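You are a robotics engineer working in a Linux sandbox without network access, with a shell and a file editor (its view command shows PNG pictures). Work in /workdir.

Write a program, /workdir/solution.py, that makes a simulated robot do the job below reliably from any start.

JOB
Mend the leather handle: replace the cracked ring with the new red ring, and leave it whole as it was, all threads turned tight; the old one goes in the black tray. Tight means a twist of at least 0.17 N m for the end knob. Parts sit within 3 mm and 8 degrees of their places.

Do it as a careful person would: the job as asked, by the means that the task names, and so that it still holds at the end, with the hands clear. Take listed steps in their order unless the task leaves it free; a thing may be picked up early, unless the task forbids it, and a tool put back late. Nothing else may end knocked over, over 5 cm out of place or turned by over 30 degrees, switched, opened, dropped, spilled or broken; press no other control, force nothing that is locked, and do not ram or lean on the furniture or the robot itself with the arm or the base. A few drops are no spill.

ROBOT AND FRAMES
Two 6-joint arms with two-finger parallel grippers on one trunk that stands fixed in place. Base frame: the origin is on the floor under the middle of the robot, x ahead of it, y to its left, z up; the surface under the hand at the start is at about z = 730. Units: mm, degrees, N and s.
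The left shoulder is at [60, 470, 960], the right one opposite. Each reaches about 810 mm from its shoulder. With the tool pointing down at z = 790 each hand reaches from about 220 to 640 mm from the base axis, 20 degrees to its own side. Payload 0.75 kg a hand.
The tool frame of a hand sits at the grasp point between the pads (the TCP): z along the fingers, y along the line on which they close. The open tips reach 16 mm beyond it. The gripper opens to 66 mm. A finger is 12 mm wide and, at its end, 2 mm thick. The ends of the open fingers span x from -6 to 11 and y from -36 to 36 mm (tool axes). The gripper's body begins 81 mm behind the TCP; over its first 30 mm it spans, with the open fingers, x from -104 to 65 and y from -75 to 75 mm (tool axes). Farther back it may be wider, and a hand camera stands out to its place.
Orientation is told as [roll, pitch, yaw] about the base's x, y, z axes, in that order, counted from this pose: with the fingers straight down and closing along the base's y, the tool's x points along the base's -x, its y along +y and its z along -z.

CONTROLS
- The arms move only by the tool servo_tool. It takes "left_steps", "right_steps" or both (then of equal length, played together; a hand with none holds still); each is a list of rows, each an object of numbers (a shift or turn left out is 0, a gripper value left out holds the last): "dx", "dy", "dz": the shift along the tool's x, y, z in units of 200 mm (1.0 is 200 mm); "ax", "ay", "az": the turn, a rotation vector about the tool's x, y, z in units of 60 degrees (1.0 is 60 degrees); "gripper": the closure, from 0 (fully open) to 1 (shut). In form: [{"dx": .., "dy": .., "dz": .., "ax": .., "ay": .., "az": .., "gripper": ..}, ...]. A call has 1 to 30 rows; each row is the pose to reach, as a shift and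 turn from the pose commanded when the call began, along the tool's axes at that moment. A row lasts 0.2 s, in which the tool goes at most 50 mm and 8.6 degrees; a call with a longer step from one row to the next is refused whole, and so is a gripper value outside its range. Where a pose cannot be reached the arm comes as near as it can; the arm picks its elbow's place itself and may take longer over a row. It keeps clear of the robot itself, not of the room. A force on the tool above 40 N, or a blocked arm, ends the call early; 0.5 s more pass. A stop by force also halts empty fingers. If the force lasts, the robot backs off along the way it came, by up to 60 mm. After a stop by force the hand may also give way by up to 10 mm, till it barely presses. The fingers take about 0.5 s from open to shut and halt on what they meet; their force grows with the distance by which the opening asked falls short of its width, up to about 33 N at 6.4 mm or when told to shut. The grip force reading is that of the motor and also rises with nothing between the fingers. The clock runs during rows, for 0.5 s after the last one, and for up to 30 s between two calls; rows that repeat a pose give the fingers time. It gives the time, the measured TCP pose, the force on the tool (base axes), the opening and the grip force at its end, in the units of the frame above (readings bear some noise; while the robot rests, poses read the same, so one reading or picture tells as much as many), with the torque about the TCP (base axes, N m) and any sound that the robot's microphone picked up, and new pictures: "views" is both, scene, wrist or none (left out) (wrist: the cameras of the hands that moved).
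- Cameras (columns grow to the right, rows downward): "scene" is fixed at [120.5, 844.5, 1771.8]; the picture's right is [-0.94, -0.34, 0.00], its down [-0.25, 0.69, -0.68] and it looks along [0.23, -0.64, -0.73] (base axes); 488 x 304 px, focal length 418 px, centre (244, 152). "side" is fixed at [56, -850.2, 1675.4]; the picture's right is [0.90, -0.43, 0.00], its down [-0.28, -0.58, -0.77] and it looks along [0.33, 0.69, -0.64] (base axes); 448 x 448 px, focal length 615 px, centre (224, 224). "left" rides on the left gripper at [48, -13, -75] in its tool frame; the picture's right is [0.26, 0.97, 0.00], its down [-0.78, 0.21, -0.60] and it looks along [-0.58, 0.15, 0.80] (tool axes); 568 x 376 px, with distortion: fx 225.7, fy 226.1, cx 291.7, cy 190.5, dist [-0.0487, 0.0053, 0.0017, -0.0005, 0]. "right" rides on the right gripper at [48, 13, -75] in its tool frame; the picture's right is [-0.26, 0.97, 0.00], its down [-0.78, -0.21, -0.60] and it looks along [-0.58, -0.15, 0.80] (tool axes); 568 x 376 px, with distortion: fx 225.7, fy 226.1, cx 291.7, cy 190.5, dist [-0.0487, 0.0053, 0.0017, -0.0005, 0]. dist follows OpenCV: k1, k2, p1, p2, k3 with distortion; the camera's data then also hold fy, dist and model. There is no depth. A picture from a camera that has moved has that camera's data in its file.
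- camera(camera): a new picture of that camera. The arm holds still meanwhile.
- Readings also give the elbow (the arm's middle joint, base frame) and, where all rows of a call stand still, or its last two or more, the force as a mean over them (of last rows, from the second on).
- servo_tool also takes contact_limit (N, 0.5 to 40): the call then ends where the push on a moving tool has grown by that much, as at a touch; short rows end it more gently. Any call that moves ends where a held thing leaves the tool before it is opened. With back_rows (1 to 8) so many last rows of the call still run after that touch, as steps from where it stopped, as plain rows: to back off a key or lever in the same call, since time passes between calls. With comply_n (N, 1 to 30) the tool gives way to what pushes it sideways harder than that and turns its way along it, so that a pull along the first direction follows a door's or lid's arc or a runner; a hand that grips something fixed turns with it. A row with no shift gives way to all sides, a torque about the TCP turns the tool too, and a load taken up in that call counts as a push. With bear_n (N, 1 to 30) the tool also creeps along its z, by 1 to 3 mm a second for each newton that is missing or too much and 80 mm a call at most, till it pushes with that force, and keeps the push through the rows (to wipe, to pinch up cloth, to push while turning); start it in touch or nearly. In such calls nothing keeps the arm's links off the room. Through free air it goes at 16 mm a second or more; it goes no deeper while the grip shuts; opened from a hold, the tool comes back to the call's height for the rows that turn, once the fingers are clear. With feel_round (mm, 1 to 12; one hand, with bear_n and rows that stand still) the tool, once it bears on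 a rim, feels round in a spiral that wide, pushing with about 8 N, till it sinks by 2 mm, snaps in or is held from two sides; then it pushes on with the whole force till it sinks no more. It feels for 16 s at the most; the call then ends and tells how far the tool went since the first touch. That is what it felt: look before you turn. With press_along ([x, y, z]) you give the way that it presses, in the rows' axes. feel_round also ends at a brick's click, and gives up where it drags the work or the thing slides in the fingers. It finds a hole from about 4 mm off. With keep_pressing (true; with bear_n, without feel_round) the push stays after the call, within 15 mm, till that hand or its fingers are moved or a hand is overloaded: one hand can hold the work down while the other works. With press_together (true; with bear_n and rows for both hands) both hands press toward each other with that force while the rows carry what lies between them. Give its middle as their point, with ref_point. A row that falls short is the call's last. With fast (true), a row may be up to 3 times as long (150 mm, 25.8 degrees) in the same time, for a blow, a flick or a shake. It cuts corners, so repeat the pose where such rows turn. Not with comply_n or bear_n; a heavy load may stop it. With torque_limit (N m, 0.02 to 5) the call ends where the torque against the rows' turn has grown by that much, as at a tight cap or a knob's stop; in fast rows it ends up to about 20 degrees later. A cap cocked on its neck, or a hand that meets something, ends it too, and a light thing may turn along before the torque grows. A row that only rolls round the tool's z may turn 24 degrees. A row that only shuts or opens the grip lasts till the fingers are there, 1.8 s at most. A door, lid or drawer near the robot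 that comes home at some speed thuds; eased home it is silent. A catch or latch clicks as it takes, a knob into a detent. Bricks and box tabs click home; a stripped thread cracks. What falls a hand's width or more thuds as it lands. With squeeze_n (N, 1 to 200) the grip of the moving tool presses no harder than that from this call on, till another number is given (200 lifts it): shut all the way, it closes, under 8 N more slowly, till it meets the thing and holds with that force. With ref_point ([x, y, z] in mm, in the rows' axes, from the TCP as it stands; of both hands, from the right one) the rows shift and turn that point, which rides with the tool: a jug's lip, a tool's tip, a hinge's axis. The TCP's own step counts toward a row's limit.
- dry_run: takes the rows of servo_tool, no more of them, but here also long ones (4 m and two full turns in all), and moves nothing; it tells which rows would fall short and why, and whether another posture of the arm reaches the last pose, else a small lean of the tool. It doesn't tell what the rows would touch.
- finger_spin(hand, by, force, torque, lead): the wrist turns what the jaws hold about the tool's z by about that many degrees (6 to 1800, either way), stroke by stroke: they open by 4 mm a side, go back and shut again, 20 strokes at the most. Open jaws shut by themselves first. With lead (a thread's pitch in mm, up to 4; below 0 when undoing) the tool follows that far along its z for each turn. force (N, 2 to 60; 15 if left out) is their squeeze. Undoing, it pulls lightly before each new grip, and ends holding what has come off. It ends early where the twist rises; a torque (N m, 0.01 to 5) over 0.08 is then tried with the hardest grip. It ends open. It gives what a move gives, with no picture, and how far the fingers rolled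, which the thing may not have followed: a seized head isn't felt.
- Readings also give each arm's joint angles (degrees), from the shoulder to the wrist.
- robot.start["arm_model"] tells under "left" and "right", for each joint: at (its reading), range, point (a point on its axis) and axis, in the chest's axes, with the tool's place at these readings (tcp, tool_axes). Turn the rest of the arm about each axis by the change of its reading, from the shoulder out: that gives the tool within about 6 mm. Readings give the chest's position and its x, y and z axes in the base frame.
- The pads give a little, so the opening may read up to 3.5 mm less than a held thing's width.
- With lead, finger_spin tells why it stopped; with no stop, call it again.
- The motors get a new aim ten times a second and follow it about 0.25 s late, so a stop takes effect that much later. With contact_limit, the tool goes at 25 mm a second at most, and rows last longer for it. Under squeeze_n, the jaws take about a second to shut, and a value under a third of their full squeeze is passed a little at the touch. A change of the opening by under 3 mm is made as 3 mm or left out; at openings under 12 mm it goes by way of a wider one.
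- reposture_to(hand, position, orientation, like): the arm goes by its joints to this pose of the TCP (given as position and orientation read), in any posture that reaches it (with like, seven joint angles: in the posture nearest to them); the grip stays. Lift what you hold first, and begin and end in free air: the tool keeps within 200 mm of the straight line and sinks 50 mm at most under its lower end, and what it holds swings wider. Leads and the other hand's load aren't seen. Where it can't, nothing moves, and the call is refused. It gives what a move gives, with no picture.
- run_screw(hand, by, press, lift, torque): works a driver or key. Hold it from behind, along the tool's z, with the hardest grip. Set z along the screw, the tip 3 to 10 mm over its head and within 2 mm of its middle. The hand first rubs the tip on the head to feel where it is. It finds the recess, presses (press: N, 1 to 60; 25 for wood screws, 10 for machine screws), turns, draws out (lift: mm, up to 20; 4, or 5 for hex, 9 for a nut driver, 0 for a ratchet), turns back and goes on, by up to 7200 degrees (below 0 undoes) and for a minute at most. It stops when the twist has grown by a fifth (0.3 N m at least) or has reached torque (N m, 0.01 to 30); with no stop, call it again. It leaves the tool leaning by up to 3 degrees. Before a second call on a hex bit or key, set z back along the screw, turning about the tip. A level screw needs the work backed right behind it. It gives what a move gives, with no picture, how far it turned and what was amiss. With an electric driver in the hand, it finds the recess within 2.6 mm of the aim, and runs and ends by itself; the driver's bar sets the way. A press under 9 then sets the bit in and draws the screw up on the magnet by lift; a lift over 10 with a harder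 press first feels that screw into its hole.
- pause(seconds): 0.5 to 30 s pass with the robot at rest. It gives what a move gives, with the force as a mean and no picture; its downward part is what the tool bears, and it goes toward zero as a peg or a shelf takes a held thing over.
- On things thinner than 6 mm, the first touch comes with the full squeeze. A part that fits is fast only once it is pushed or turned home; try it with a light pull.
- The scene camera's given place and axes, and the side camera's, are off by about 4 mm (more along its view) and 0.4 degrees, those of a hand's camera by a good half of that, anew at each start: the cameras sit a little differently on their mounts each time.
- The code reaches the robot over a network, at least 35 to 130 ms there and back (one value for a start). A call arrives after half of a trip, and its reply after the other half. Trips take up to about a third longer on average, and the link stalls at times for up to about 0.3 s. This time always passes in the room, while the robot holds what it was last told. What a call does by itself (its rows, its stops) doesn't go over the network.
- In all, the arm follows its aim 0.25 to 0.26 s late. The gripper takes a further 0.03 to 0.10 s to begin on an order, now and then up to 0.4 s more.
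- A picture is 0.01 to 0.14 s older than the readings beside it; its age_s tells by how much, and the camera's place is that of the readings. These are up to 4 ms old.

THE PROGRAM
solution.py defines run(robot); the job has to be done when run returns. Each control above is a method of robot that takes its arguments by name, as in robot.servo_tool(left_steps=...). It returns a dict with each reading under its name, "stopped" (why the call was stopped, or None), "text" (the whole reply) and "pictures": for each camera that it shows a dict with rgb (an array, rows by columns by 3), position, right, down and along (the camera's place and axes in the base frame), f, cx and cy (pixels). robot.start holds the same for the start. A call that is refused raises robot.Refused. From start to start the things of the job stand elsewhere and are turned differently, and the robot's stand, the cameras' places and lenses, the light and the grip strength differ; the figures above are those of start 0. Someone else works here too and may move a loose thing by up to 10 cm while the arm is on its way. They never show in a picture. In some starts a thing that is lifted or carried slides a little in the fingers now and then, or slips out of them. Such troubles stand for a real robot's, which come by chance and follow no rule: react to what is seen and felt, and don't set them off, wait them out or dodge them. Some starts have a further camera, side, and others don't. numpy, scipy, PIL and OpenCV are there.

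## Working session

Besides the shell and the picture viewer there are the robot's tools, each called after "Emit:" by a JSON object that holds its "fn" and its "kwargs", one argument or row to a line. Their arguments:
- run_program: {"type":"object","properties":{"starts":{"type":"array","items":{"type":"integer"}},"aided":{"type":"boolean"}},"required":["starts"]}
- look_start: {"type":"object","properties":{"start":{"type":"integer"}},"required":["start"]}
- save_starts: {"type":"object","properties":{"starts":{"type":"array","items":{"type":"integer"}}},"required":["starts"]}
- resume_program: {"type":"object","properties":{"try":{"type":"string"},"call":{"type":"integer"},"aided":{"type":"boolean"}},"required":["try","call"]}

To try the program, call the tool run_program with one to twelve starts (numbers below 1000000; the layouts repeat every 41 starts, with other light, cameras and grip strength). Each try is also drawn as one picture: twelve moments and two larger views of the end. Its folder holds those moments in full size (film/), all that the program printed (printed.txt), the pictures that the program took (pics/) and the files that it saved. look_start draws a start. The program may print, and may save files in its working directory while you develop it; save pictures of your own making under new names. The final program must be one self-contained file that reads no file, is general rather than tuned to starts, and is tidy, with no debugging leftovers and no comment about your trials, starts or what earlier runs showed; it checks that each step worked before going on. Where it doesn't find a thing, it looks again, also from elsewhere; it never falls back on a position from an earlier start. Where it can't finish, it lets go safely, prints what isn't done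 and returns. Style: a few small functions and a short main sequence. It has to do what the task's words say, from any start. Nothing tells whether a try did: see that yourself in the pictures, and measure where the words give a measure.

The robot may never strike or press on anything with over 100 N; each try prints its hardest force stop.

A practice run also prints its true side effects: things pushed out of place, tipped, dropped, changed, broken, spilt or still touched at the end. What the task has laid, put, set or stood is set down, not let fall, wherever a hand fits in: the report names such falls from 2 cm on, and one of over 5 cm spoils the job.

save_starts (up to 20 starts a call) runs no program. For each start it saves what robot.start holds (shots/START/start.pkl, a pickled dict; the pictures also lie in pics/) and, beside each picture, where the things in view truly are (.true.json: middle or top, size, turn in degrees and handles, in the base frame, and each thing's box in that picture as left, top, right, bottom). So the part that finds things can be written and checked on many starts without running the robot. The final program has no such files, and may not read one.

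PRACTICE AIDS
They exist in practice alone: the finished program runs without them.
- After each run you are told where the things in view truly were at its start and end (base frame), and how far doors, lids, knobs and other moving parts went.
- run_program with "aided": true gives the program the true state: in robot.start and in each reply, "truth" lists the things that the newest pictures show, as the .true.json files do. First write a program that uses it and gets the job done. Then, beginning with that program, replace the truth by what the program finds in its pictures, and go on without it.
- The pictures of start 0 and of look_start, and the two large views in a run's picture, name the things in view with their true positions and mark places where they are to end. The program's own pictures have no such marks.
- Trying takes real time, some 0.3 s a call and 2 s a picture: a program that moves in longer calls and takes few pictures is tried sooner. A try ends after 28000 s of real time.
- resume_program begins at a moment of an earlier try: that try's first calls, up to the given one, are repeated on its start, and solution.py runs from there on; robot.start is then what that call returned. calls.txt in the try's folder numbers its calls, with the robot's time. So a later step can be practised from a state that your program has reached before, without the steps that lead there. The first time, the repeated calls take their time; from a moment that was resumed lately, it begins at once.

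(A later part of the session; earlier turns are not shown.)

```bash
cd /workdir && sed -n 420,880p solution.py
```

```text
    def ribbed(self, pose):
        """How plainly the picture shows ribs where a knob at that pose has them."""
        rays, pixels = apply(inv(pose), self.camera[:3, 3]) - RIBS, self.project(RIBS, pose)
        facing = np.maximum((rays * RIBS)[:, :2].sum(1) / norm(rays, axis=1) / 11.5, 0) ** 2
        return 4 * np.mean(facing * self.support(pixels, (self.project(RIBS + UP, pose) - pixels) @ (1j, -1)))

    def edges(self, model, pose, reach):
        """Outline points, their weighted normals and the strongest edge within reach pixels of each."""
        points, normals = self.outline(model, pose)
        spots, offsets = self.project(points, pose), np.arange(-reach - 2, reach + 2.01, 0.5)
        lines, along = spots[:, None] + normals[:, None] * offsets[:, None], normals[:, None] @ [[0, 1], [-1, 0]]
        profile = sum(self.sample(self.rgb, lines + k * along) for k in (-1, 0, 1))
        contrast = norm(gaussian_filter1d(profile, 1.5, axis=1, order=1), axis=2)
        best = np.argmax(contrast[:, 3:-3], 1) + 3
        low, peak, high = (contrast[np.arange(len(best)), best + k] for k in (-1, 0, 1))
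        shift = offsets[best] + 0.5 * np.clip(0.5 * (low - high) / np.minimum(low - 2 * peak + high, -1e-9), -1, 1)
        usable = (self.sample(self.blind, spots[None])[0] == 0) & (peak >= np.maximum(low, high))
        weight = usable * np.clip(peak / (np.percentile(peak, 60) + 1e-6), 0, 1)
        return points, normals * weight[:, None], spots + normals * shift[:, None]

    def fit(self, model, pose, about, spread, reaches=(3, 2, 1.5), start=None):
        """Refine a pose on the edges. spread: how far it may plausibly shift and turn in the frame `about`."""
        def moved(x):
            return about @ frame(x[:3], turn(x[3:])) @ inv(about) @ pose

        def misfit(x):
            return np.r_[((self.project(points, moved(x)) - found) * normals).sum(1), 0.6 * x / spread]

        first = inv(about) @ (pose if start is None else start) @ inv(pose) @ about
        x = np.r_[first[:3, 3], angles(first)]
        for reach in reaches:
            points, normals, found = self.edges(model, moved(x), reach)
            for _ in range(3):
                miss = misfit(x)
                slope = np.array([misfit(x + 0.01 * e) - miss for e in np.eye(6)]) / 0.01
                trust = np.r_[1 / (1 + (4 * miss[:-6] / reach) ** 2), np.ones(6)]
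                x = x - np.linalg.solve(slope * trust @ slope.T, slope * trust @ miss)
        return moved(x)

    def track(self, models, pose, about, spread, span):
        """Fit a rigid thing whose pieces are first sought one by one; give the score of the worst piece and the pose."""
        def moved(x):
            return about @ frame(x[:3], turn(x[3:])) @ inv(about) @ pose

        marks = np.array([model[0][0].mean(0) for model in models])
        pixels = [self.project(mark, self.match(model, pose, span)[1]) for mark, model in zip(marks, models)]
        x = least_squares(lambda x: np.r_[(self.project(marks, moved(x)) - pixels).ravel(), 2 * x / spread], np.zeros(6)).x
        found = self.fit(sum(models, []), pose, about, spread, (5, 4, 3, 2, 1.5), moved(x))
        return min(self.match(model, found)[0] for model in models), found

    def best(self, model, poses, span):
        return top(self.match(model, pose, span) for pose in poses)


def top(scored):
    return max(scored, key=lambda found: found[0])


def relief(chart, inner, outer):
    """A chart's mean over a small square, less that over a large one."""
    sizes = [(int(2 * radius / CELL) | 1,) * 2 for radius in (inner, outer)]
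    small, large = (cv2.blur(np.nan_to_num(chart), size) / np.maximum(cv2.blur(np.float32(np.isfinite(chart)), size), 0.5) for size in sizes)
    return small - large


def oddity(chart):
    return np.abs(chart.mean(2)) + norm(np.diff(chart), axis=2)


def peaks(field, inner, outer, least):
    """Places where a field stands out from its surroundings by at least that much, the strongest first."""
    contrast, found = relief(field, inner, outer), []
    while contrast.max() > least and len(found) < 16:
        place = GRID[np.unravel_index(contrast.argmax(), contrast.shape)]
        found.append((contrast.max(), place))
        contrast[norm(GRID - place, axis=2) < outer] = 0
    return found


def calibrate_mount(view):
    """Find where the camera sits on the hand from the fingertips in its picture."""
    hand, roots = view.hand, fingers(view.width, 35, 70, 12)
    view.blind[:] = False
    tips = [[(tip, roots)] for tip in fingers(view.width, 0, 40)]
    score, seen = view.track(tips, hand, hand, np.array([6, 6, 6, 0.01, 0.01, 0.01]), 22)
    if score > 0.5:
        view.arm.mount = inv(seen) @ view.camera
    return score > 0.5


def calibrate_joints(arm, sights, vice):
    """Find the joint offsets under which the sights show one upright handle; give the vice's pose and how many agree."""
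    def placed(x):
        return vice @ posed((x[6], x[7], 0), x[8])

    def bearings(pose):
        marks = apply(pose, np.vstack([box((-50, 50), (-40, 40), [15])] + 3 * [190 * UP]))
        return np.ravel(np.c_[100 * marks, [7500] * len(marks)] / norm(marks, axis=1)[:, None])

    def misses(x):
        arm.offset = x[:6]
        return np.array([bearings(inv(view.camera) @ placed(x)) - bearings(seen) for view, seen in sights])

    doubt = (50, 50, 15) if arm.side == "left" else (10, 10, 1)  # the left arm has placed the vice for the right one
    x, trust = np.zeros(9), 1
    for _ in range(4):
        x = least_squares(lambda x: np.r_[x / (0.7, 0.7, 0.7, 2.5, 2.5, 2.5, *doubt), np.ravel(trust * misses(x))], x).x
        worst = np.abs(misses(x)).max(1, keepdims=True)
        trust = (1 + (worst / 1.6) ** 4) ** -0.5
    return placed(x), np.sum(worst < 3)


def sight_handle(view, pose):
    """How well the picture shows the whole handle near that pose of the vice, and the vice's pose in it."""
    _, pose = view.match(FOOT, pose, 40)
    for span in (25, 10):
        score, pose = view.track([FOOT, HEAD], pose, raised(pose, 190), np.array([16, 16, 16, 6, 6, 6]), span)
    brass = [view.tint(apply(pose, spots)) @ (0.5, 0.5, -1) for spots in (lathe([(7, 191)]), lathe([(6.5, 176)], (23.9, 0)))]
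    return score * (min(brass) > 0.15), pose


def sight_tray(view, place):
    """How well the picture shows a tray near that place, and the tray's pose."""
    _, pose = view.best(TRAY, [posed(place, yaw) for yaw in range(0, 180, 5)], 40)
    for span in (4, 4):
        score, pose = view.track([TRAY], pose, pose, np.array([12, 12, 5, 0.001, 0.001, 6]), span)
    return score, pose


class Part:
    """A piece of the handle. Its frame sits in the middle of its underside; the pads take it at the height `hold`."""

    def __init__(self, name, seat, hue, radius=12.5, height=14.0, bevel=1.2, hold=7.0):
        self.name, self.seat, self.hue, self.radius, self.height, self.hold = name, seat, hue, radius, height, hold
        self.pose = self.held = None  # where it lies loose, and how it sits in the hand
        self.body = DOME if name == "knob" else disc(radius, height, bevel)
        self.model = [(self.body, [NECK] if name == "lug" else [])]
        if name != "knob":
            self.model += 2 * [(lathe([(3.5, height)]), [])]
        if name == "lug":
            self.model += [(EYE, [self.body, NECK]), (EYEHOLE, [])]
        if name == "ferrule":
            self.model += [(lathe([(radius - bevel, height)]), [])]

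    def middle(self, pose):
        return apply(pose, self.height / 2 * UP)

    def resting(self, place, yaw=0.0, lean=0.0):
        """Its pose with its middle over the place and its lowest point at that height."""
        pose = posed(0, yaw, lean)
        return frame(place - np.r_[self.middle(pose)[:2], apply(pose, self.body)[:, 2].min()]) @ pose

    def rating(self, view, pose, span=0):
        """Like View.match. The knob's outline says little about which way up it is; its ribs do."""
        score, pose = view.match(self.model, pose, span)
        return score + (0.5 * view.ribbed(pose) if self.name == "knob" else 0), pose

    def facing(self, view, poses):
        """Leave out poses that turn the bore's mouth from the camera: they look just like their mirror images."""
        return [pose for pose in poses if self.name == "knob" or (inv(pose) @ view.camera)[2, 3] > -12]

    def locate(self, view, poses, reach):
        """The score of the best of these poses, and that pose, moved by up to reach (mm) to where the part shows."""
        shifts = [0, *lathe([(reach / 2, 0)], count=6)]
        _, pose = top(self.rating(view, frame(shift) @ pose, reach) for pose in self.facing(view, poses) or poses for shift in shifts)
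        free, level = (view.fit(self.model, pose, frame(self.middle(pose)), np.array([6, 6, doubt, 0.3, 0.3, 10])) for doubt in (6, 0.01))
        scores = [self.rating(view, pose)[0] for pose in (free, level)]
        elsewhere = abs((free - level)[2, 3]) > 8 and scores[0] > scores[1] + 0.15
        return max(scores), free if elsewhere or view.arm.side == "right" else level  # the left arm knows its height well

    def shows(self, view, pose):
        """Whether outline and colour in the picture agree with the part at that pose."""
        score, hue = view.match(self.model, pose)[0], -np.diff(view.tint(self.middle(pose) + lathe([(7, 2)])))
        leeway = 0.55 if self.name == "ferrule" else 0.2 + 0.45 * norm(self.hue)  # the ferrule mirrors its surroundings
        return score > 0.35 and norm(hue - self.hue) < leeway or self.name == "lug" and score > 0.72  # the lug may glare

    def grip(self, pose, yaw, lean):
        """The hand's pose that takes the part at that pose."""
        return posed(apply(pose, self.hold * UP), yaw, lean) @ frame(-3 * UP)

    def grips(self, pose, bearing, lean):
        """All ways to take the part, the handiest first."""
        if tilt(pose) > 20:
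            way = heading(pose[:3, 2])
            righting = [(90 - 90 * side, -side * lean) for lean in (30, 15, 0, -15, -30) for side in (1, -1)]
            hauling = [(yaw + skew, lean) for skew in (0, 15, -15, 30, -30, 45) for yaw in (0, 90, 180, 270) for lean in (22, 35)]
            return [self.grip(pose, way + yaw, lean) for yaw, lean in righting + hauling]
        yaws = bearing + np.array(sorted(range(-120, 121, 10), key=abs))
        if self.name == "lug":
            yaws = [yaw for turned in (0, 180) for yaw in yaws if abs(wrap(yaw + turned - heading(pose[:3, 0]))) < 27]
        return [self.grip(pose, yaw, lean) for lean in (lean, 12, 22, 0, 35, -22) for yaw in yaws]

    def carried(self, place, yaw):
        """The hand's pose that holds the part as upright as it can, resting at the place."""
        hand = posed(0, yaw, np.clip(np.degrees(np.arctan2(self.held[0, 2], self.held[2, 2])), -30, 35))
        pose = hand @ self.held
        return frame(place - np.r_[pose[:2, 3], apply(pose, self.body)[:, 2].min()]) @ hand


# ---------------------------------------------------------------- the bench: what lies where

OPEN = 42
THREAD = 6.0  # length of the knob's thread, which has a pitch of 1 mm
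SLACK = 60  # undone by this many degrees, the knob leaves the lug free
TIGHT = 0.17  # N m
STRETCH = 25  # the lean of a hand that has far to reach
TURNS = np.array([0, 30, -30, 60, -60, 90, -90])
POSTS = {side: [posed((x, middle + y, TABLE + 380), 0, lean) for x, y, lean in ((260, out, 10), (260, -out, 10), (290, 0, -12))]
         for side, middle, out in (("left", 335, 145), ("right", -280, -150))}  # for overlooking the table; hands rest at the first
STAND = box((110, 160, 210), range(-500, 800, 25), TABLE + np.array([70, 115]))  # the robot's own, with a margin
HAND = np.array([[(-11, -31, -2), (12, 31, 18)], [(-19, -46, 18), (25, 46, 50)],
                 [(-28, -78, 50), (38, 78, 80)], [(-88, -88, 75), (120, 88, 400)]])  # boxes, with a margin


def clearance(pose, obstacles):
    local = apply(inv(pose), obstacles)[:, None]
    return np.maximum(HAND[:, 0] - local, local - HAND[:, 1]).max(2).min()


def inside(pose, place, length, width):
    return pose is not None and np.all(np.abs(apply(inv(pose), place)[:2]) < (length / 2, width / 2))


class Bench:
    def __init__(self, robot):
        self.left, self.right = Arm(robot, "left"), Arm(robot, "right")
        brass, cream = (0.26, 0.85), (0.04, 0.08)
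        self.knob = Part("knob", 180, brass, 11.8, 22)
        self.lug = Part("lug", 172, brass, 11.3, 8, 0.6, hold=5)
        self.stack = [self.lug, Part("ferrule", 162, (0.03, 0.06), 13.3, 10, 1.9, hold=5), Part("brown ring", 148, (0.3, 0.12)),
                      Part("upper cream ring", 134, cream), Part("green ring", 120, (-0.2, 0.12)), Part("lower cream ring", 106, cream)]
        self.cracked = Part("cracked ring", 92, (0.25, 0.03), hold=9.5)
        self.red = Part("red ring", 92, (0.87, -0.05), hold=9.5)
        self.parts = [self.knob, *self.stack, self.cracked, self.red]
        self.overviews, self.vice, self.spares, self.bin = [], None, None, None
        self.lean = self.swing = self.facing = 0  # how the left hand works on the handle
        self.eye = self.undone = self.tries = 0  # the lug's proper yaw, the knob's turn, failed tries of this step
        self.blanks = []  # places where the part in question could not be picked up
        self.idle = []  # twists read while the knob ran freely

    def use(self, arm):
        """Send the other arm out of the way."""
        other = self.right if arm is self.left else self.left
        if steps(other.pose, POSTS[other.side][0], 50, 15) > 1:
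            other.travel(POSTS[other.side][0], 12)
        return arm

    def rod(self, height):
        return self.vice[:3, 3] + height * UP

    def others(self, part):
        return [other for other in self.parts if other is not part and other.pose is not None]

    def overlook(self, arm, post):
        self.use(arm).travel(frame(TURNS[self.tries] * LEFT) @ post, 12, width=None if arm.load else 66)
        return arm.look()

    def survey(self):
        """Look the table over, calibrate both arms on the handle, and find the trays and the red ring."""
        self.overviews = []
        for arm in (self.left, self.right):
            arm.offset = np.zeros(6)
            arm.shift(-arm.origin[:3, 3])
            views = [self.overlook(arm, post) for post in POSTS[arm.side]]
            if not any([calibrate_mount(view) for view in views]):
                raise Trouble(f"the {arm.side} camera does not show the fingertips")
            for view in views:
                view.hide_fingers()
            self.overviews += views
            if arm is self.left:
                self.find_vice()
                self.calibrate(arm, [(30, 245, 0), (10, 218, 50), (0, 218, 0), (10, 218, -50), (55, 215, 0), (55, 165, 0)])
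                eye = self.sight_lug()
            else:
                self.calibrate(arm, [(150, 280, 0), (110, 245, 0), (130, 215, 0)])
        if eye is None:
            raise Trouble("the lug is not seen")
        self.eye = eye
        self.plan_strokes()
        reds = [found for view in self.overviews[:3] for found in peaks(view.chart() @ (1, -1, 0), 10, 30, 0.15)]
        reds = [(strength, place) for strength, place in reds if 100 < norm(place - self.rod(0)) < 500]
        if reds:
            place = top(reds)[1]
            score, tray = top(view.best(TRAY, [posed(place, yaw) for yaw in range(0, 180, 5)], 12) for view in self.overviews[:3])
            self.red.pose, self.spares = frame(place + 4 * UP), tray if score > 0.3 else None
        self.bin = self.sight_bin(self.overviews[3:])

    def face_handle(self, arm, back, height, turned=0):
        """Look at the handle from that far short of it, leaning no more than the reach needs."""
        yaw, turned = arm.bearing(self.rod(0)), turned + TURNS[self.tries] / 4
        for extra in range(0, 300, 30):
            place = apply(posed(self.rod(height), yaw), -(back + extra) * AHEAD)
            for pose in (posed(place, yaw + turned, lean) for lean in range(back // 60 * 12, 31, 6)):
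                if arm.gets_to(pose):
                    arm.travel(pose, width=66)
                    return arm.look()
        raise Trouble("the handle is out of reach")

    def find_vice(self):
        greens = [place for view in self.overviews for _, place in peaks(view.chart() @ (-1, 1, 0), 45, 100, 0.045)]
        for place in sorted(greens, key=lambda place: norm(place[:2] - (400, 150)))[:5]:
            self.vice = frame(place)
            view = self.face_handle(self.left, 40, 290)
            _, pose = view.best(FOOT, [posed(place, yaw) for yaw in range(0, 180, 4)], 45)
            score, pose = top(sight_handle(view, pose @ posed(0, yaw)) for yaw in range(0, 360, 90))
            if score > 0.45:
                self.vice, _ = calibrate_joints(self.left, [(view, inv(view.camera) @ pose)], posed(place, heading(pose[:3, 0])))
                return
        raise Trouble("the handle in its vice was not found")

    def calibrate(self, arm, stands):
        sights, agreeing = [], 0
        for stand in stands:
            view = self.face_handle(arm, *stand)
            score, pose = sight_handle(view, self.vice)
            if score > 0.4:
                sights.append((view, inv(view.camera) @ pose))
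                vice, agreeing = calibrate_joints(arm, sights, self.vice)
                if arm is self.left:
                    self.vice = vice
                arm.shift((self.vice - vice)[:3, 3])
        if agreeing < 0.6 * len(stands):
            raise Trouble("the handle is not seen clearly")

    def plan_strokes(self):
        """Choose the least lean at which the left hand can work on the handle, and its swing to either side."""
        self.facing = self.left.bearing(self.rod(0))
        for self.lean, self.swing in ((0, 110), (8, 90), (14, 70), (20, 62), (25, 50), (30, 42), (34, 32)):
            places = [(self.rod(222), self.swing), (apply(posed(self.rod(222), self.facing), 22 * AHEAD), 0)]
            if all(self.left.reaches(posed(place, self.facing + side * yaw, self.lean)) for place, yaw in places for side in (-1, 1)):
                return
        raise Trouble("the handle is out of reach")

    def sight_lug(self):
        """Which way the eye of the lug on the rod points; None if the lug is not seen there."""
        view = self.face_handle(self.use(self.left), 10, 222)
        self.track_vice(view)
        model, place = (HEAD, self.rod(0)) if self.knob.pose is None else (self.lug.model, self.rod(self.lug.seat))
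        _, pose = view.best(model, [posed(place, yaw) for yaw in range(0, 360, 4)], 10)
        score, pose = view.track([model], pose, pose, np.array([3, 3, 0.2, 0.001, 0.001, 5]), 2)
        if min(score, view.match(model[-2:], pose)[0]) < 0.45:
            return None
        self.follow(pose[:3, 3])
        return heading(pose[:3, 0])

    def follow(self, place):
        """The vice creeps as it is worked on: move it half way to where its rod was seen or felt."""
        self.vice = frame((place - self.rod(0)) * (0.5, 0.5, 0)) @ self.vice

    def sight_vice(self):
        self.track_vice(self.face_handle(self.use(self.left), 30, 245))

    def track_vice(self, view):
        """Note how the vice has turned, and where it stands if it has been moved by more than a creep."""
        stayed, pose = view.best(FOOT, [self.vice @ posed(0, yaw) for yaw in range(-5, 6)], 6)
        for far in (35, 8, 3):
            _, pose = view.best(FOOT, [pose @ posed(0, yaw) for yaw in range(-far, far + 1)], 2 * far)
        moved = view.match(FOOT, pose)[0] > stayed + 0.12
        score, foot = view.track([FOOT], pose, pose, np.array([6, 6, 5, 0.001, 0.001, 5]), 2)
        if score > 0.5:
            self.eye += angles(foot @ inv(self.vice))[2]
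            self.vice = posed((pose if moved else self.vice)[:3, 3], heading(foot[:3, 0]))
            if moved:
                self.plan_strokes()

    def sight_bin(self, views):
        """The black tray's pose, if these pictures show it within reach; the leaflet has a panel much like it."""
        found = [(0.65, None)]
        for view in views:
            if view.arm.load:
                view.blind |= view.mask([view.arm.load.body * 1.3], view.hand @ view.arm.load.held)
            darks = [place for _, place in peaks(-view.chart().mean(2), 40, 100, 0.25) if place[0] > 240]
            for place in ([] if self.bin is None else [self.bin[:3, 3]]) + darks[:4]:
                score, pose = sight_tray(view, place)
                dark, place = view.tint(apply(pose, lathe([(32, 4)]))).mean() < -0.2, pose[:3, 3]
                if dark and norm(place - self.rod(0)) > 110 and norm(place - self.right.points[1]) < 710:
                    found.append((score, pose))
        return top(found)[1]

    def floor(self, place):
        """The height of whatever a part at that place lies on."""
        trays = any(inside(tray, place, 115, 95) for tray in (self.spares, self.bin))
        return TABLE + (15.6 if inside(self.vice, place, 130, 100) else 4 if trays else 0)

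    def obstacles(self, part, depth=0):
        """Points on all that the hand has to keep clear of as it deals with the part. The leaflet stands beyond x = depth."""
        plate, x, y = box(np.linspace(-1, 1, 13), np.linspace(-1, 1, 11), [1]), *self.vice[:2, 3]
        points = [apply(self.vice, shape) for shape in (
            plate * (65, 50, 16), plate[::3] * (25, 25, 46), plate[::3] * (24, 14, 36) + 40 * LEFT,
            lathe([(14, z) for z in range(50, 201, 15)], count=8), EYE[::24] + 172 * UP)]
        points += [apply(tray, plate[np.abs(plate[:, :2]).max(1) == 1] * (58, 48, 14)) for tray in (self.spares, self.bin) if tray is not None]
        points += [apply(other.pose, shape[::7]) for other in self.others(part) for shape, _ in other.model]
        points += [box([max(x + 140, 548, depth) + 0.35 * z], y + np.arange(-330, 291, 20), [TABLE + z]) for z in range(10, 270, 40)]
        return np.vstack(points + [STAND])

    def best_grip(self, arm, part, pose, leeway=16):
        """The clearest grip on the part at that pose, or None. At a pinch, room and reach may lack up to leeway (mm)."""
        obstacles = self.obstacles(part, part.middle(pose)[0] + 25)
        grips = part.grips(pose, arm.bearing(pose[:3, 3]), self.lean if arm is self.left else STRETCH)
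        grips = sorted(((max(-clearance(grip, obstacles), 0), grip) for grip in grips), key=lambda found: found[0])
        return next((grip for stretch in (0, leeway) for lack, grip in grips if lack <= leeway and arm.gets_to(grip, stretch)), None)

    def look_for(self, arm, part):
        """A picture in which the other loose parts are ignored."""
        view = arm.look()
        view.blind |= view.mask([apply(other.pose, shape) for other in self.others(part) for shape, _ in other.model], frame())
        return view

    def sight_part(self, arm, part, guess, fallen, reach=18):
        """Look at a loose part from close by; its pose, or None if it is not there."""
        view = self.look_for(arm, part)
        score, pose = part.locate(view, [guess], reach)
        fallen = fallen or score < 0.45 or norm((pose - guess)[:3, 3]) > 12
        if fallen or part is self.knob:
            found = []
            for height in {self.floor(place) for place in part.middle(guess) + lathe([(12, 0)], count=8)}:
                place = np.r_[part.middle(guess)[:2], height]
                flat = [part.resting(place, yaw) for yaw in range(0, 360, 8 if part is self.lug else 360)]
                tipped = [part.resting(place, yaw, 90) for yaw in range(0, 360, 12)]
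                for poses, odds in ((flat, 0.02 if "ring" in part.name else 0.08), (tipped, 0)):
                    score, pose = part.locate(view, poses, reach)
                    found.append((score + odds, pose))
            pose = top(found)[1]
        return pose if part.shows(view, pose) and (not fallen or view.encloses(part.model, pose) > 0.12) else None

    def approach(self, arm, part, guess, fallen=False):
        """Hover over where the part should lie, with that arm if it can, and note its pose. Give the arm, or None."""
        for arm in (arm, self.right if arm is self.left else self.left):
            grip = self.best_grip(arm, part, guess)
            if grip is not None:
                self.use(arm).travel(raised(grip, 45 if fallen else 32), width=OPEN)
                part.pose = self.sight_part(arm, part, guess, fallen, 28 if arm is self.left else 38)
                return None if part.pose is None else arm
        return None

    def leads(self, part, before):
        """Take an overview again; give the strength and place of each spot that may be the part."""
        self.use(before.arm).travel(before.hand, 1.5, width=66)
        view = self.look_for(before.arm, part)
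        view.blind |= view.mask(HANDLE, self.vice)
        chart = view.chart()
        field = chart @ (1, -1, 0) if part is self.red else np.minimum(oddity(chart - before.chart()), oddity(relief(chart, 2, 34)))
        return [(strength, place) for strength, place in peaks(field, 10, 26, 0.03) if norm(place[:2] - view.hand[:2, 3]) < 450]

    def search(self, part):
        """Find a part that has gone astray by what has changed on the table since the survey."""
        def accounted(place, margin):
            given_up = sum(norm((place - blank)[:2]) < margin for blank in self.blanks) > 2
            discarded = self.cracked.pose is not None and inside(self.bin, place, 140, 120)
            return given_up or discarded or any(norm((place - spot)[:2]) < margin for spot in known)

        part.pose = None
        known = [part.middle(other.pose) for other in self.others(part)]
        known += [] if self.lug.pose is None else [apply(self.lug.pose, EYE.mean(0))]
        for views in (self.overviews[:3], self.overviews[3:]):
            leads, tried = [lead for before in views for lead in self.leads(part, before)], []
            for _, place in sorted(leads, key=lambda lead: -lead[0]):
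                if len(tried) < 3 + self.tries and not accounted(place, 22) and all(norm(place - spot) > 20 for spot in tried):
                    tried.append(place)
                    if self.approach(self.left, part, frame([*place[:2], self.floor(place)]), fallen=True):
```

```bash
cd /workdir && sed -n 880,1330p solution.py
```

```text
                    if self.approach(self.left, part, frame([*place[:2], self.floor(place)]), fallen=True):
                        if not accounted(part.middle(part.pose), 15):
                            return
                        part.pose = None
        raise Trouble(f"the {part.name} was not found")


# ---------------------------------------------------------------- handling loose parts

def clasp(arm, part, pose):
    """Shut the fingers on a part at that pose; tell whether they have it."""
    least, most = (part.height, 2 * part.radius + 3) if tilt(pose) > 20 else (2 * part.radius,) * 2
    arm.grip(min(12, least - 7))
    if arm.width > most + 1.5:
        arm.grip(min(12, least - 7))
    if not least - 5 < arm.width < most + 2.2:
        return False
    part.pose, part.held, arm.load = None, inv(arm.pose) @ pose, part
    part.held[1, 3] -= part.middle(part.held)[1]
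    return True


def inspect(view, part):
    """Measure how the part sits in the fingers; it may have slid or turned there, but hardly sideways."""
    def credit(pose):
        return part.rating(view, pose)[0] - 0.03 * max(0, abs(part.middle(inv(hand) @ pose)[1]) - 1.5)

    hand, about = view.hand, view.hand @ frame(part.middle(part.held))
    kept, slid = (view.track([part.model], hand @ part.held, about, np.array([4, 2, doubt, 0.1, 0.1, 10]), 6)[1] for doubt in (0.3, 5))
    poses = [about @ posed(0, 0, lean) @ inv(about) @ hand @ part.held for lean in range(-64, 65, 8)]
    _, pose = view.best(part.model, [kept] + part.facing(view, poses), 18)
    _, turned = view.track([part.model], pose, about, np.array([6, 2, 5, 0.5, 10, 10]), 3)
    score, pose = top((credit(pose) - odds, pose) for pose, odds in ((kept, 0), (slid, 0.13), (turned, 0.18)))
    if score > 0.25:
        part.held = inv(hand) @ pose


def set_down(bench, arm, part, place, yaw):
    """Lower the held part until it rests at the place, let go, and see where it lies."""
    arm.travel(part.carried(place + 14 * UP, yaw))
    if not arm.press(22) and not arm.press(12):
        raise Trouble(f"the {part.name} met nothing to rest on")
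    pose = arm.pose @ part.held
    pose = raised(pose, np.clip(place[2] - apply(pose, part.body)[:, 2].min(), -4, 4))
    arm.grip(OPEN)
    arm.settle(raised(arm.pose, 32), 4)
    part.pose = bench.sight_part(arm, part, pose, tilt(pose) > 15)
    if part.pose is None:
        raise Trouble(f"the {part.name} is not where it was set down")


def free_spot(bench, arm, part, taker):
    """A bare place near the handle, and a yaw, where the arm can set the part down and the taker can pick it up."""
    obstacles, leeway, (x, y, _) = bench.obstacles(part), 4 * min(bench.tries, 3), bench.rod(0)
    places = box(np.arange(max(285, x - 190), x + 135, 10), np.arange(y - 300, y + 560, 15), [TABLE])
    for place in sorted(places, key=lambda place: norm(place - bench.rod(0) - (0, 200 if taker is bench.left else 0, 0))):
        if norm((obstacles - place)[:, :2], axis=1).min() < 44 or bench.floor(place) > TABLE:
            continue
        for yaw in arm.bearing(place) + TURNS:
            pose = part.carried(place, yaw)
            if clearance(pose, obstacles) > 5 - leeway and arm.gets_to(pose):
                standing = posed(place, heading((pose @ part.held)[:3, 0]))
                grip = bench.best_grip(taker, part, standing, leeway)
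                if grip is not None and (taker is bench.right or rod_yaw(bench, part, inv(grip) @ standing) is not None):
                    return place, yaw
                if part is not bench.lug:
                    break
    raise Trouble(f"there is no room to set the {part.name} down")


def bin_spot(bench, arm, part):
    """Carry the part over the black tray; give the middle of its floor and a yaw for setting the part down, or None."""
    for height in (170, 90):
        if bench.bin is None:
            bench.bin = bench.sight_bin(bench.overlook(arm, post) for post in POSTS[arm.side])
        if bench.bin is None:
            return None
        place, obstacles = bench.bin[:3, 3] + 4 * UP, bench.obstacles(part)
        poses = [part.carried(place, yaw) for yaw in arm.bearing(place) + TURNS]
        poses = [pose for pose in poses if arm.gets_to(pose)]
        if not poses:
            return None
        pose = max(poses, key=lambda pose: min(clearance(pose, obstacles), 0))
        arm.travel(pose @ frame((-15, 0, height)))
        bench.bin = bench.sight_bin([arm.look()])
    return None if bench.bin is None else (bench.bin[:3, 3] + 4 * UP, heading(pose[:3, 0]))


def park(bench, arm, part):
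    """Put the held part aside; the cracked ring goes into the black tray, or else within the right hand's reach."""
    taker = bench.right if part is bench.cracked else bench.left
    spot = arm is taker is bench.right and bin_spot(bench, arm, part)
    set_down(bench, arm, part, *(spot or free_spot(bench, arm, part, taker)))


def pick_up(bench, arm, part):
    """Pick a loose part up, with that arm if it can; give the arm that holds it."""
    pose, part.pose = part.pose, None
    helper = pose is not None and bench.approach(arm, part, pose)
    if not helper:
        bench.search(part)
        bench.blanks.append(part.middle(part.pose))
        helper = bench.approach(arm, part, part.pose)
    for _ in range(3):
        grip = bench.best_grip(helper, part, part.pose) if helper and part.pose is not None else None
        if grip is None:
            raise Trouble(f"the {part.name} cannot be taken where it lies")
        grip = raised(grip, 0.04 * tilt(grip) - 0.6 * bench.tries - (part is bench.lug))
        if steps(helper.pose, grip, 2, 25) < 1:
            break
        if steps(aloft(helper.pose), aloft(grip), 8, 15) > 1:
            helper.travel(raised(grip, 25))
        helper.settle(grip, 1.2)
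        part.pose = bench.sight_part(helper, part, part.pose, False, 7)
    pose, part.pose = part.pose, None
    if pose is None or not clasp(helper, part, pose):
        raise Trouble(f"the fingers missed the {part.name}")
    bench.blanks = []
    return helper


def fetch(bench, arm, part):
    """End with the part upright in that arm's hand, setting it down in between as often as that takes."""
    for _ in range(4):
        helper = pick_up(bench, arm, part)
        if helper is arm and (arm is bench.right or rod_yaw(bench, part, part.held) is not None):
            return
        park(bench, helper, part)
    raise Trouble(f"the {part.name} could not be taken upright")


def retrieve(bench, part):
    """Find a lost part and put it aside properly."""
    park(bench, pick_up(bench, bench.right if part is bench.cracked else bench.left, part), part)


# ---------------------------------------------------------------- working on the rod

def rod_yaw(bench, part, held):
    """The hand's yaw for putting a part that is held like this on the rod; None if that grip will not do."""
    lean = np.degrees(np.arctan2(held[0, 2], held[2, 2]))
    yaw = bench.eye - heading((posed(0, 0, lean) @ held)[:3, 0]) if part is bench.lug else bench.facing
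    return yaw if -8 < lean < 37 and tilt(held) < 45 and bench.left.reaches(posed(bench.rod(210), yaw, lean + 1)) else None


def grip_on_rod(bench, part, height, turned=0.0):
    """Grip the part at that height on the rod; tell whether it is there."""
    arm, pose, yaw = bench.use(bench.left), frame(bench.rod(height)), bench.facing + turned
    if part is bench.lug:
        eye = bench.sight_lug()
        if eye is None:
            return False
        across = wrap(2 * (eye - yaw)) / 2
        pose, yaw = posed(bench.rod(height), eye), yaw + across - np.clip(across, -22, 22)
    grip = part.grip(pose, yaw, max(bench.lean, STRETCH * (part is bench.cracked)))
    if steps(aloft(arm.pose), aloft(grip), 5, 10) > 1:
        arm.travel(aloft(grip), width=OPEN)
    for _ in range(3 if part is bench.lug else 1):  # the lug is thin, and the ferrule under it is wider
        arm.settle(grip, 1.2, width=OPEN)
        if clasp(arm, part, pose):
            return True
        grip = raised(grip, 1.5 * np.sign(arm.width - 2 * part.radius))
        arm.grip(OPEN)
    return False


def seek_on_rod(bench, part):
    """Grip the part if it is on the rod. One that has slipped may hang on the rod's shoulder."""
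    heights = [part.seat] if part.held is None else [ROD_SHOULDER, part.seat]
    return any(grip_on_rod(bench, part, height) for height in ([knob_height(bench)] if part is bench.knob else heights))


def reach_across(bench, part):
    """Grip the topmost part on the rod with the right hand, closing in by sight; tell whether that worked."""
    arm, pose = bench.right, frame(bench.rod(part.seat))
    grips = [part.grip(pose, arm.bearing(bench.rod(0)), lean) for lean in (STRETCH, 30)]
    for grip in [inv(pose) @ grip for grip in grips if arm.gets_to(grip)][:1]:
        for distance in (140, 30, 0):
            bench.use(arm).travel(pose @ grip @ frame(distance * UP), 1.5, width=OPEN)
            view = arm.look()
            _, pose = view.track([part.model], pose, pose, np.array([6, 6, 4, 0.01, 0.01, 0.01]), 24)
            if not part.shows(view, pose):
                return False
        arm.settle(pose @ grip)
        if clasp(arm, part, pose):
            return True
        arm.grip(OPEN)
    return False


def lift_off(bench, arm, part):
    arm.move(aloft(arm.pose), 14, free=False)
    park(bench, arm, part)


def gap(bench, part, height):
    """How far the held part is above that height on the rod; endless if it is beside the rod."""
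    offset = (bench.left.pose @ part.held)[:3, 3] - bench.rod(height)
    return offset[2] if norm(offset[:2]) < 6.5 else np.inf


def aim(bench, part, shift):
    """Look at the held part and the rod's tip together; give the hand's pose that sets the part on the tip."""
    arm, yaw = bench.left, rod_yaw(bench, part, part.held)
    if yaw is not None:
        arm.travel(part.carried(apply(posed(bench.rod(ROD_TOP + 12), yaw), 21 * AHEAD), yaw), 2.5)
        view = arm.look()
        inspect(view, part)
        yaw = rod_yaw(bench, part, part.held)
    if yaw is None:
        raise Trouble(f"the {part.name} has shifted in the fingers")
    rod = [(lathe([(3, part.seat), (3, ROD_TOP - 1), (2.2, ROD_TOP)]), [lathe([(3, part.seat)])])]
    score, start = view.match(rod, bench.vice, 7)
    seen = view.fit(rod, bench.vice, frame(bench.rod(ROD_TOP)), np.array([1, 1, 0.05, 0.3, 0.3, 0.05]), (2, 1.5), start)
    tip = apply(seen if score > 0.55 else bench.vice, ROD_TOP * UP)
    return part.carried(apply(posed(tip, yaw), (*shift, 0)), yaw)


def thread(bench, part):
    """Bring the held part's bore over the rod's tip and ease it on."""
    arm, depth = bench.left, 3.5 if part is bench.knob else 6.5
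    for shift in ((0, 0), (-2, 0), (2, 0), (0, 2), (0, -2)):
        pose = aim(bench, part, shift)
        arm.settle(raised(pose, 4), 0.6)
        arm.press(depth + 10)
        if -depth < gap(bench, part, ROD_TOP) < 10:
            arm.rub(raised(pose @ frame(-2 * AHEAD), -8), 6.5)
            arm.press(8)
        if gap(bench, part, ROD_TOP) < -3:
            return
        arm.move(aloft(arm.pose), 10, free=False)
    raise Trouble(f"the {part.name} does not go onto the rod")


def seat(bench, part, height):
    """Slide the held part down the rod to that height, feeling round where it catches, and let go."""
    arm = bench.left
    for radius in (2, 3, 3, 0):
        arm.press(min(gap(bench, part, height), ROD_TOP - height) + 7)
        if not (radius and 2.2 < gap(bench, part, height) < np.inf):
            break
        arm.feel(radius)
    if part is bench.lug:  # its seat is too near the rod's shoulder for the height to tell whether it hangs there
        arm.feel(2)
    if abs(gap(bench, part, height)) > 6.5:
        raise Trouble(f"the {part.name} does not come to rest in its place")
    bench.follow((arm.pose @ part.held)[:3, 3])
    arm.grip(OPEN)


def knob_height(bench, turned=0.0):
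    return bench.knob.seat + np.clip((bench.undone + turned) / 360, 0, THREAD)


def take_knob(bench, turned):
    """Take a new grip on the screwed-on knob, with the hand turned that far."""
    arm, knob = bench.left, bench.knob
    if arm.width < OPEN - 4:
        arm.grip(OPEN)
    if norm(arm.pose[:2, 3] - bench.vice[:2, 3]) < 6:
        arm.move(knob.grip(frame(bench.rod(knob_height(bench) + 4)), bench.facing + turned, bench.lean), swing=22, width=OPEN)
    if not grip_on_rod(bench, knob, knob_height(bench), turned):
        retrieve(bench, knob)
        raise Trouble("the knob has left the rod")
    arm.load = None  # the thread bears it


def wind(bench, angle):
    """Turn the knob by as much of that angle as the hand's swing allows; a positive angle undoes it."""
    def room():
        return bench.swing - way * wrap(arm.yaw - bench.facing)

    arm, way = bench.left, np.sign(angle)
    if arm.width > OPEN - 4 or room() < 3:
        take_knob(bench, -way * bench.swing)
    angle = way * min(abs(angle), room())
    yaw, place = arm.yaw + angle, bench.rod(knob_height(bench, angle) + 0.4 * (way - 1))
    arm.move(bench.knob.grip(frame(place), yaw, bench.lean), swing=16 if abs(angle) > 20 else 8, free=False)
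    bench.undone += angle + wrap(arm.yaw - yaw)


def comes_off(bench):
    """Pull lightly at the gripped knob; tell whether it follows."""
    arm, start = bench.left, bench.left.pose
    for _ in range(3):
        before = arm.pose
        arm.move(raised(before, 8), 6, free=False)
        if (arm.pose - before)[2, 3] < 1.8:
            arm.move(start, 6, free=False)
            return False
    arm.load = bench.knob
    return True


def do_up(bench, until):
    """Turn the knob on until it is only that far undone, in small steps near its seat; tell whether it got tight."""
    load = surplus = 0
    while bench.undone > until + 4:
        angle = 4 if load > 0.08 else max(8, bench.undone - max(until, SLACK))
        wind(bench, -angle)
        if angle > 20 or len(bench.idle) < 3:
            bench.idle.append(bench.left.twist)
        load = bench.left.twist - np.percentile(bench.idle, 65)
        surplus = max(0, surplus + max(load - TIGHT, -0.03))  # readings are rough: several have to tell the same
        if surplus > 0.18:
            return True
    return False


def align(bench, lug, yaw):
    """Turn the lug under the slack knob until its eye points along that yaw."""
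    arm, swing = bench.left, max(bench.swing, 75)
    for _ in range(5):
        arm.grip(OPEN)
        eye = bench.sight_lug()
        if eye is not None and abs(wrap(yaw - eye)) < 2.5:
            return
        if eye is not None and grip_on_rod(bench, lug, lug.seat, 6 * np.sign(wrap(eye - yaw))):
            arm.load = None  # the rod bears it
            turned = np.clip(wrap(arm.yaw - bench.facing) + wrap(yaw - eye), -swing, swing)
            arm.move(lug.grip(arm.pose @ lug.held, bench.facing + turned, bench.lean), free=False)
    raise Trouble("the lug does not point the way it did")


# ---------------------------------------------------------------- the steps of the job

def unscrew(bench, knob):
    while knob.pose is None:
        if bench.undone > 360 * (THREAD + 4):
            raise Trouble("the knob does not come off")
        wind(bench, 360)
        if bench.undone > 360 * THREAD and comes_off(bench):
            lift_off(bench, bench.left, knob)


def take_off(bench, part):
    if part.pose is not None:
        return
    if part is bench.cracked and reach_across(bench, part):
        lift_off(bench, bench.right, part)
    elif seek_on_rod(bench, part):
        lift_off(bench, bench.left, part)
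    else:
        retrieve(bench, part)


def discard(bench, part):
    arm, part.hold = bench.right, 7  # off the rod, it can be taken lower
    if part.pose is None or not inside(bench.bin, part.middle(part.pose), 100, 80):
        fetch(bench, arm, part)
        park(bench, arm, part)
    bench.use(arm).travel(arm.pose @ frame((-25, 0, 70)), 12, width=66)
    bench.bin = bench.sight_bin([arm.look()])
    if not inside(bench.bin, part.middle(part.pose), 100, 80):
        raise Trouble("the cracked ring is not in the black tray")


def put_on(bench, part):
    if part.pose is None and part.held is not None and seek_on_rod(bench, part):
        bench.left.move(raised(bench.left.pose, 3), free=False)
    else:
        fetch(bench, bench.left, part)
        bench.undone = 360 * THREAD
        thread(bench, part)
    seat(bench, part, knob_height(bench) if part is bench.knob else part.seat)


def screw_on(bench, knob):
    put_on(bench, knob)
    do_up(bench, 360 * (THREAD - 2))
    if comes_off(bench):
        raise Trouble("the knob has not caught its thread")


def tighten(bench, knob):
    """Do the knob up tight. It drags the lug along a little, so the lug is set that much ahead."""
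    yaw = bench.eye + 1.5
    if do_up(bench, SLACK):
        bench.undone = 0
    for _ in range(4):
        while bench.undone < SLACK - 8:
            wind(bench, SLACK - bench.undone)
        align(bench, bench.lug, yaw)
        if not do_up(bench, -360 * 3):
            raise Trouble(f"the {knob.name} does not get tight")
        bench.undone = 0
        bench.left.grip(OPEN)
        eye = bench.sight_lug()
        if eye is None:
            break
        if abs(wrap(bench.eye - eye)) < 3.5:
            return
        yaw += wrap(bench.eye - eye)
    raise Trouble("the lug does not point the way it did")


def let_go(bench):
    """Set down whatever is held, and open the hands."""
    for arm in (bench.left, bench.right):
        if arm.load:
            arm.move(aloft(arm.pose), 14, free=False)
            inspect(arm.look(), arm.load)
            park(bench, arm, arm.load)
        if arm.width < OPEN - 4:
            arm.grip(OPEN)


def lay_down(bench):
    """As a last resort, lower what is held right where it is until it rests, and open the hands."""
    for arm in (bench.left, bench.right):
        with suppress(Exception):
            if arm.load:
                arm.press(arm.pose[2, 3] - TABLE)
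            arm.grip(OPEN)


def withdraw(bench):
    bench.use(bench.right)
    bench.use(bench.left)


def attempt(bench, step, *parts):
    """Do a step, starting it afresh with empty hands after any trouble; tell whether it got done."""
    for bench.tries in range(len(TURNS)):
        try:
            let_go(bench)
            if bench.tries and parts:
                bench.sight_vice()
            step(bench, *parts)
            return True
        except Exception as trouble:
            print(f"{wording(step, *parts)}: {trouble}")
    return False


def wording(step, *parts):
    return " the ".join([step.__name__.replace("_", " ")] + [part.name for part in parts])


def run(robot):
    bench = Bench(robot)
    plan = [(Bench.survey,), (unscrew, bench.knob)]
    plan += [(take_off, part) for part in [*bench.stack, bench.cracked]]
    plan += [(discard, bench.cracked)]
    plan += [(put_on, part) for part in [bench.red, *bench.stack[::-1]]]
    plan += [(screw_on, bench.knob), (tighten, bench.knob)]
    while plan and attempt(bench, *plan[0]):
        plan.pop(0)
    if not attempt(bench, withdraw):
        lay_down(bench)
    print("Not done: " + "; ".join(wording(*step) for step in plan) if plan else "The handle is mended.")
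```

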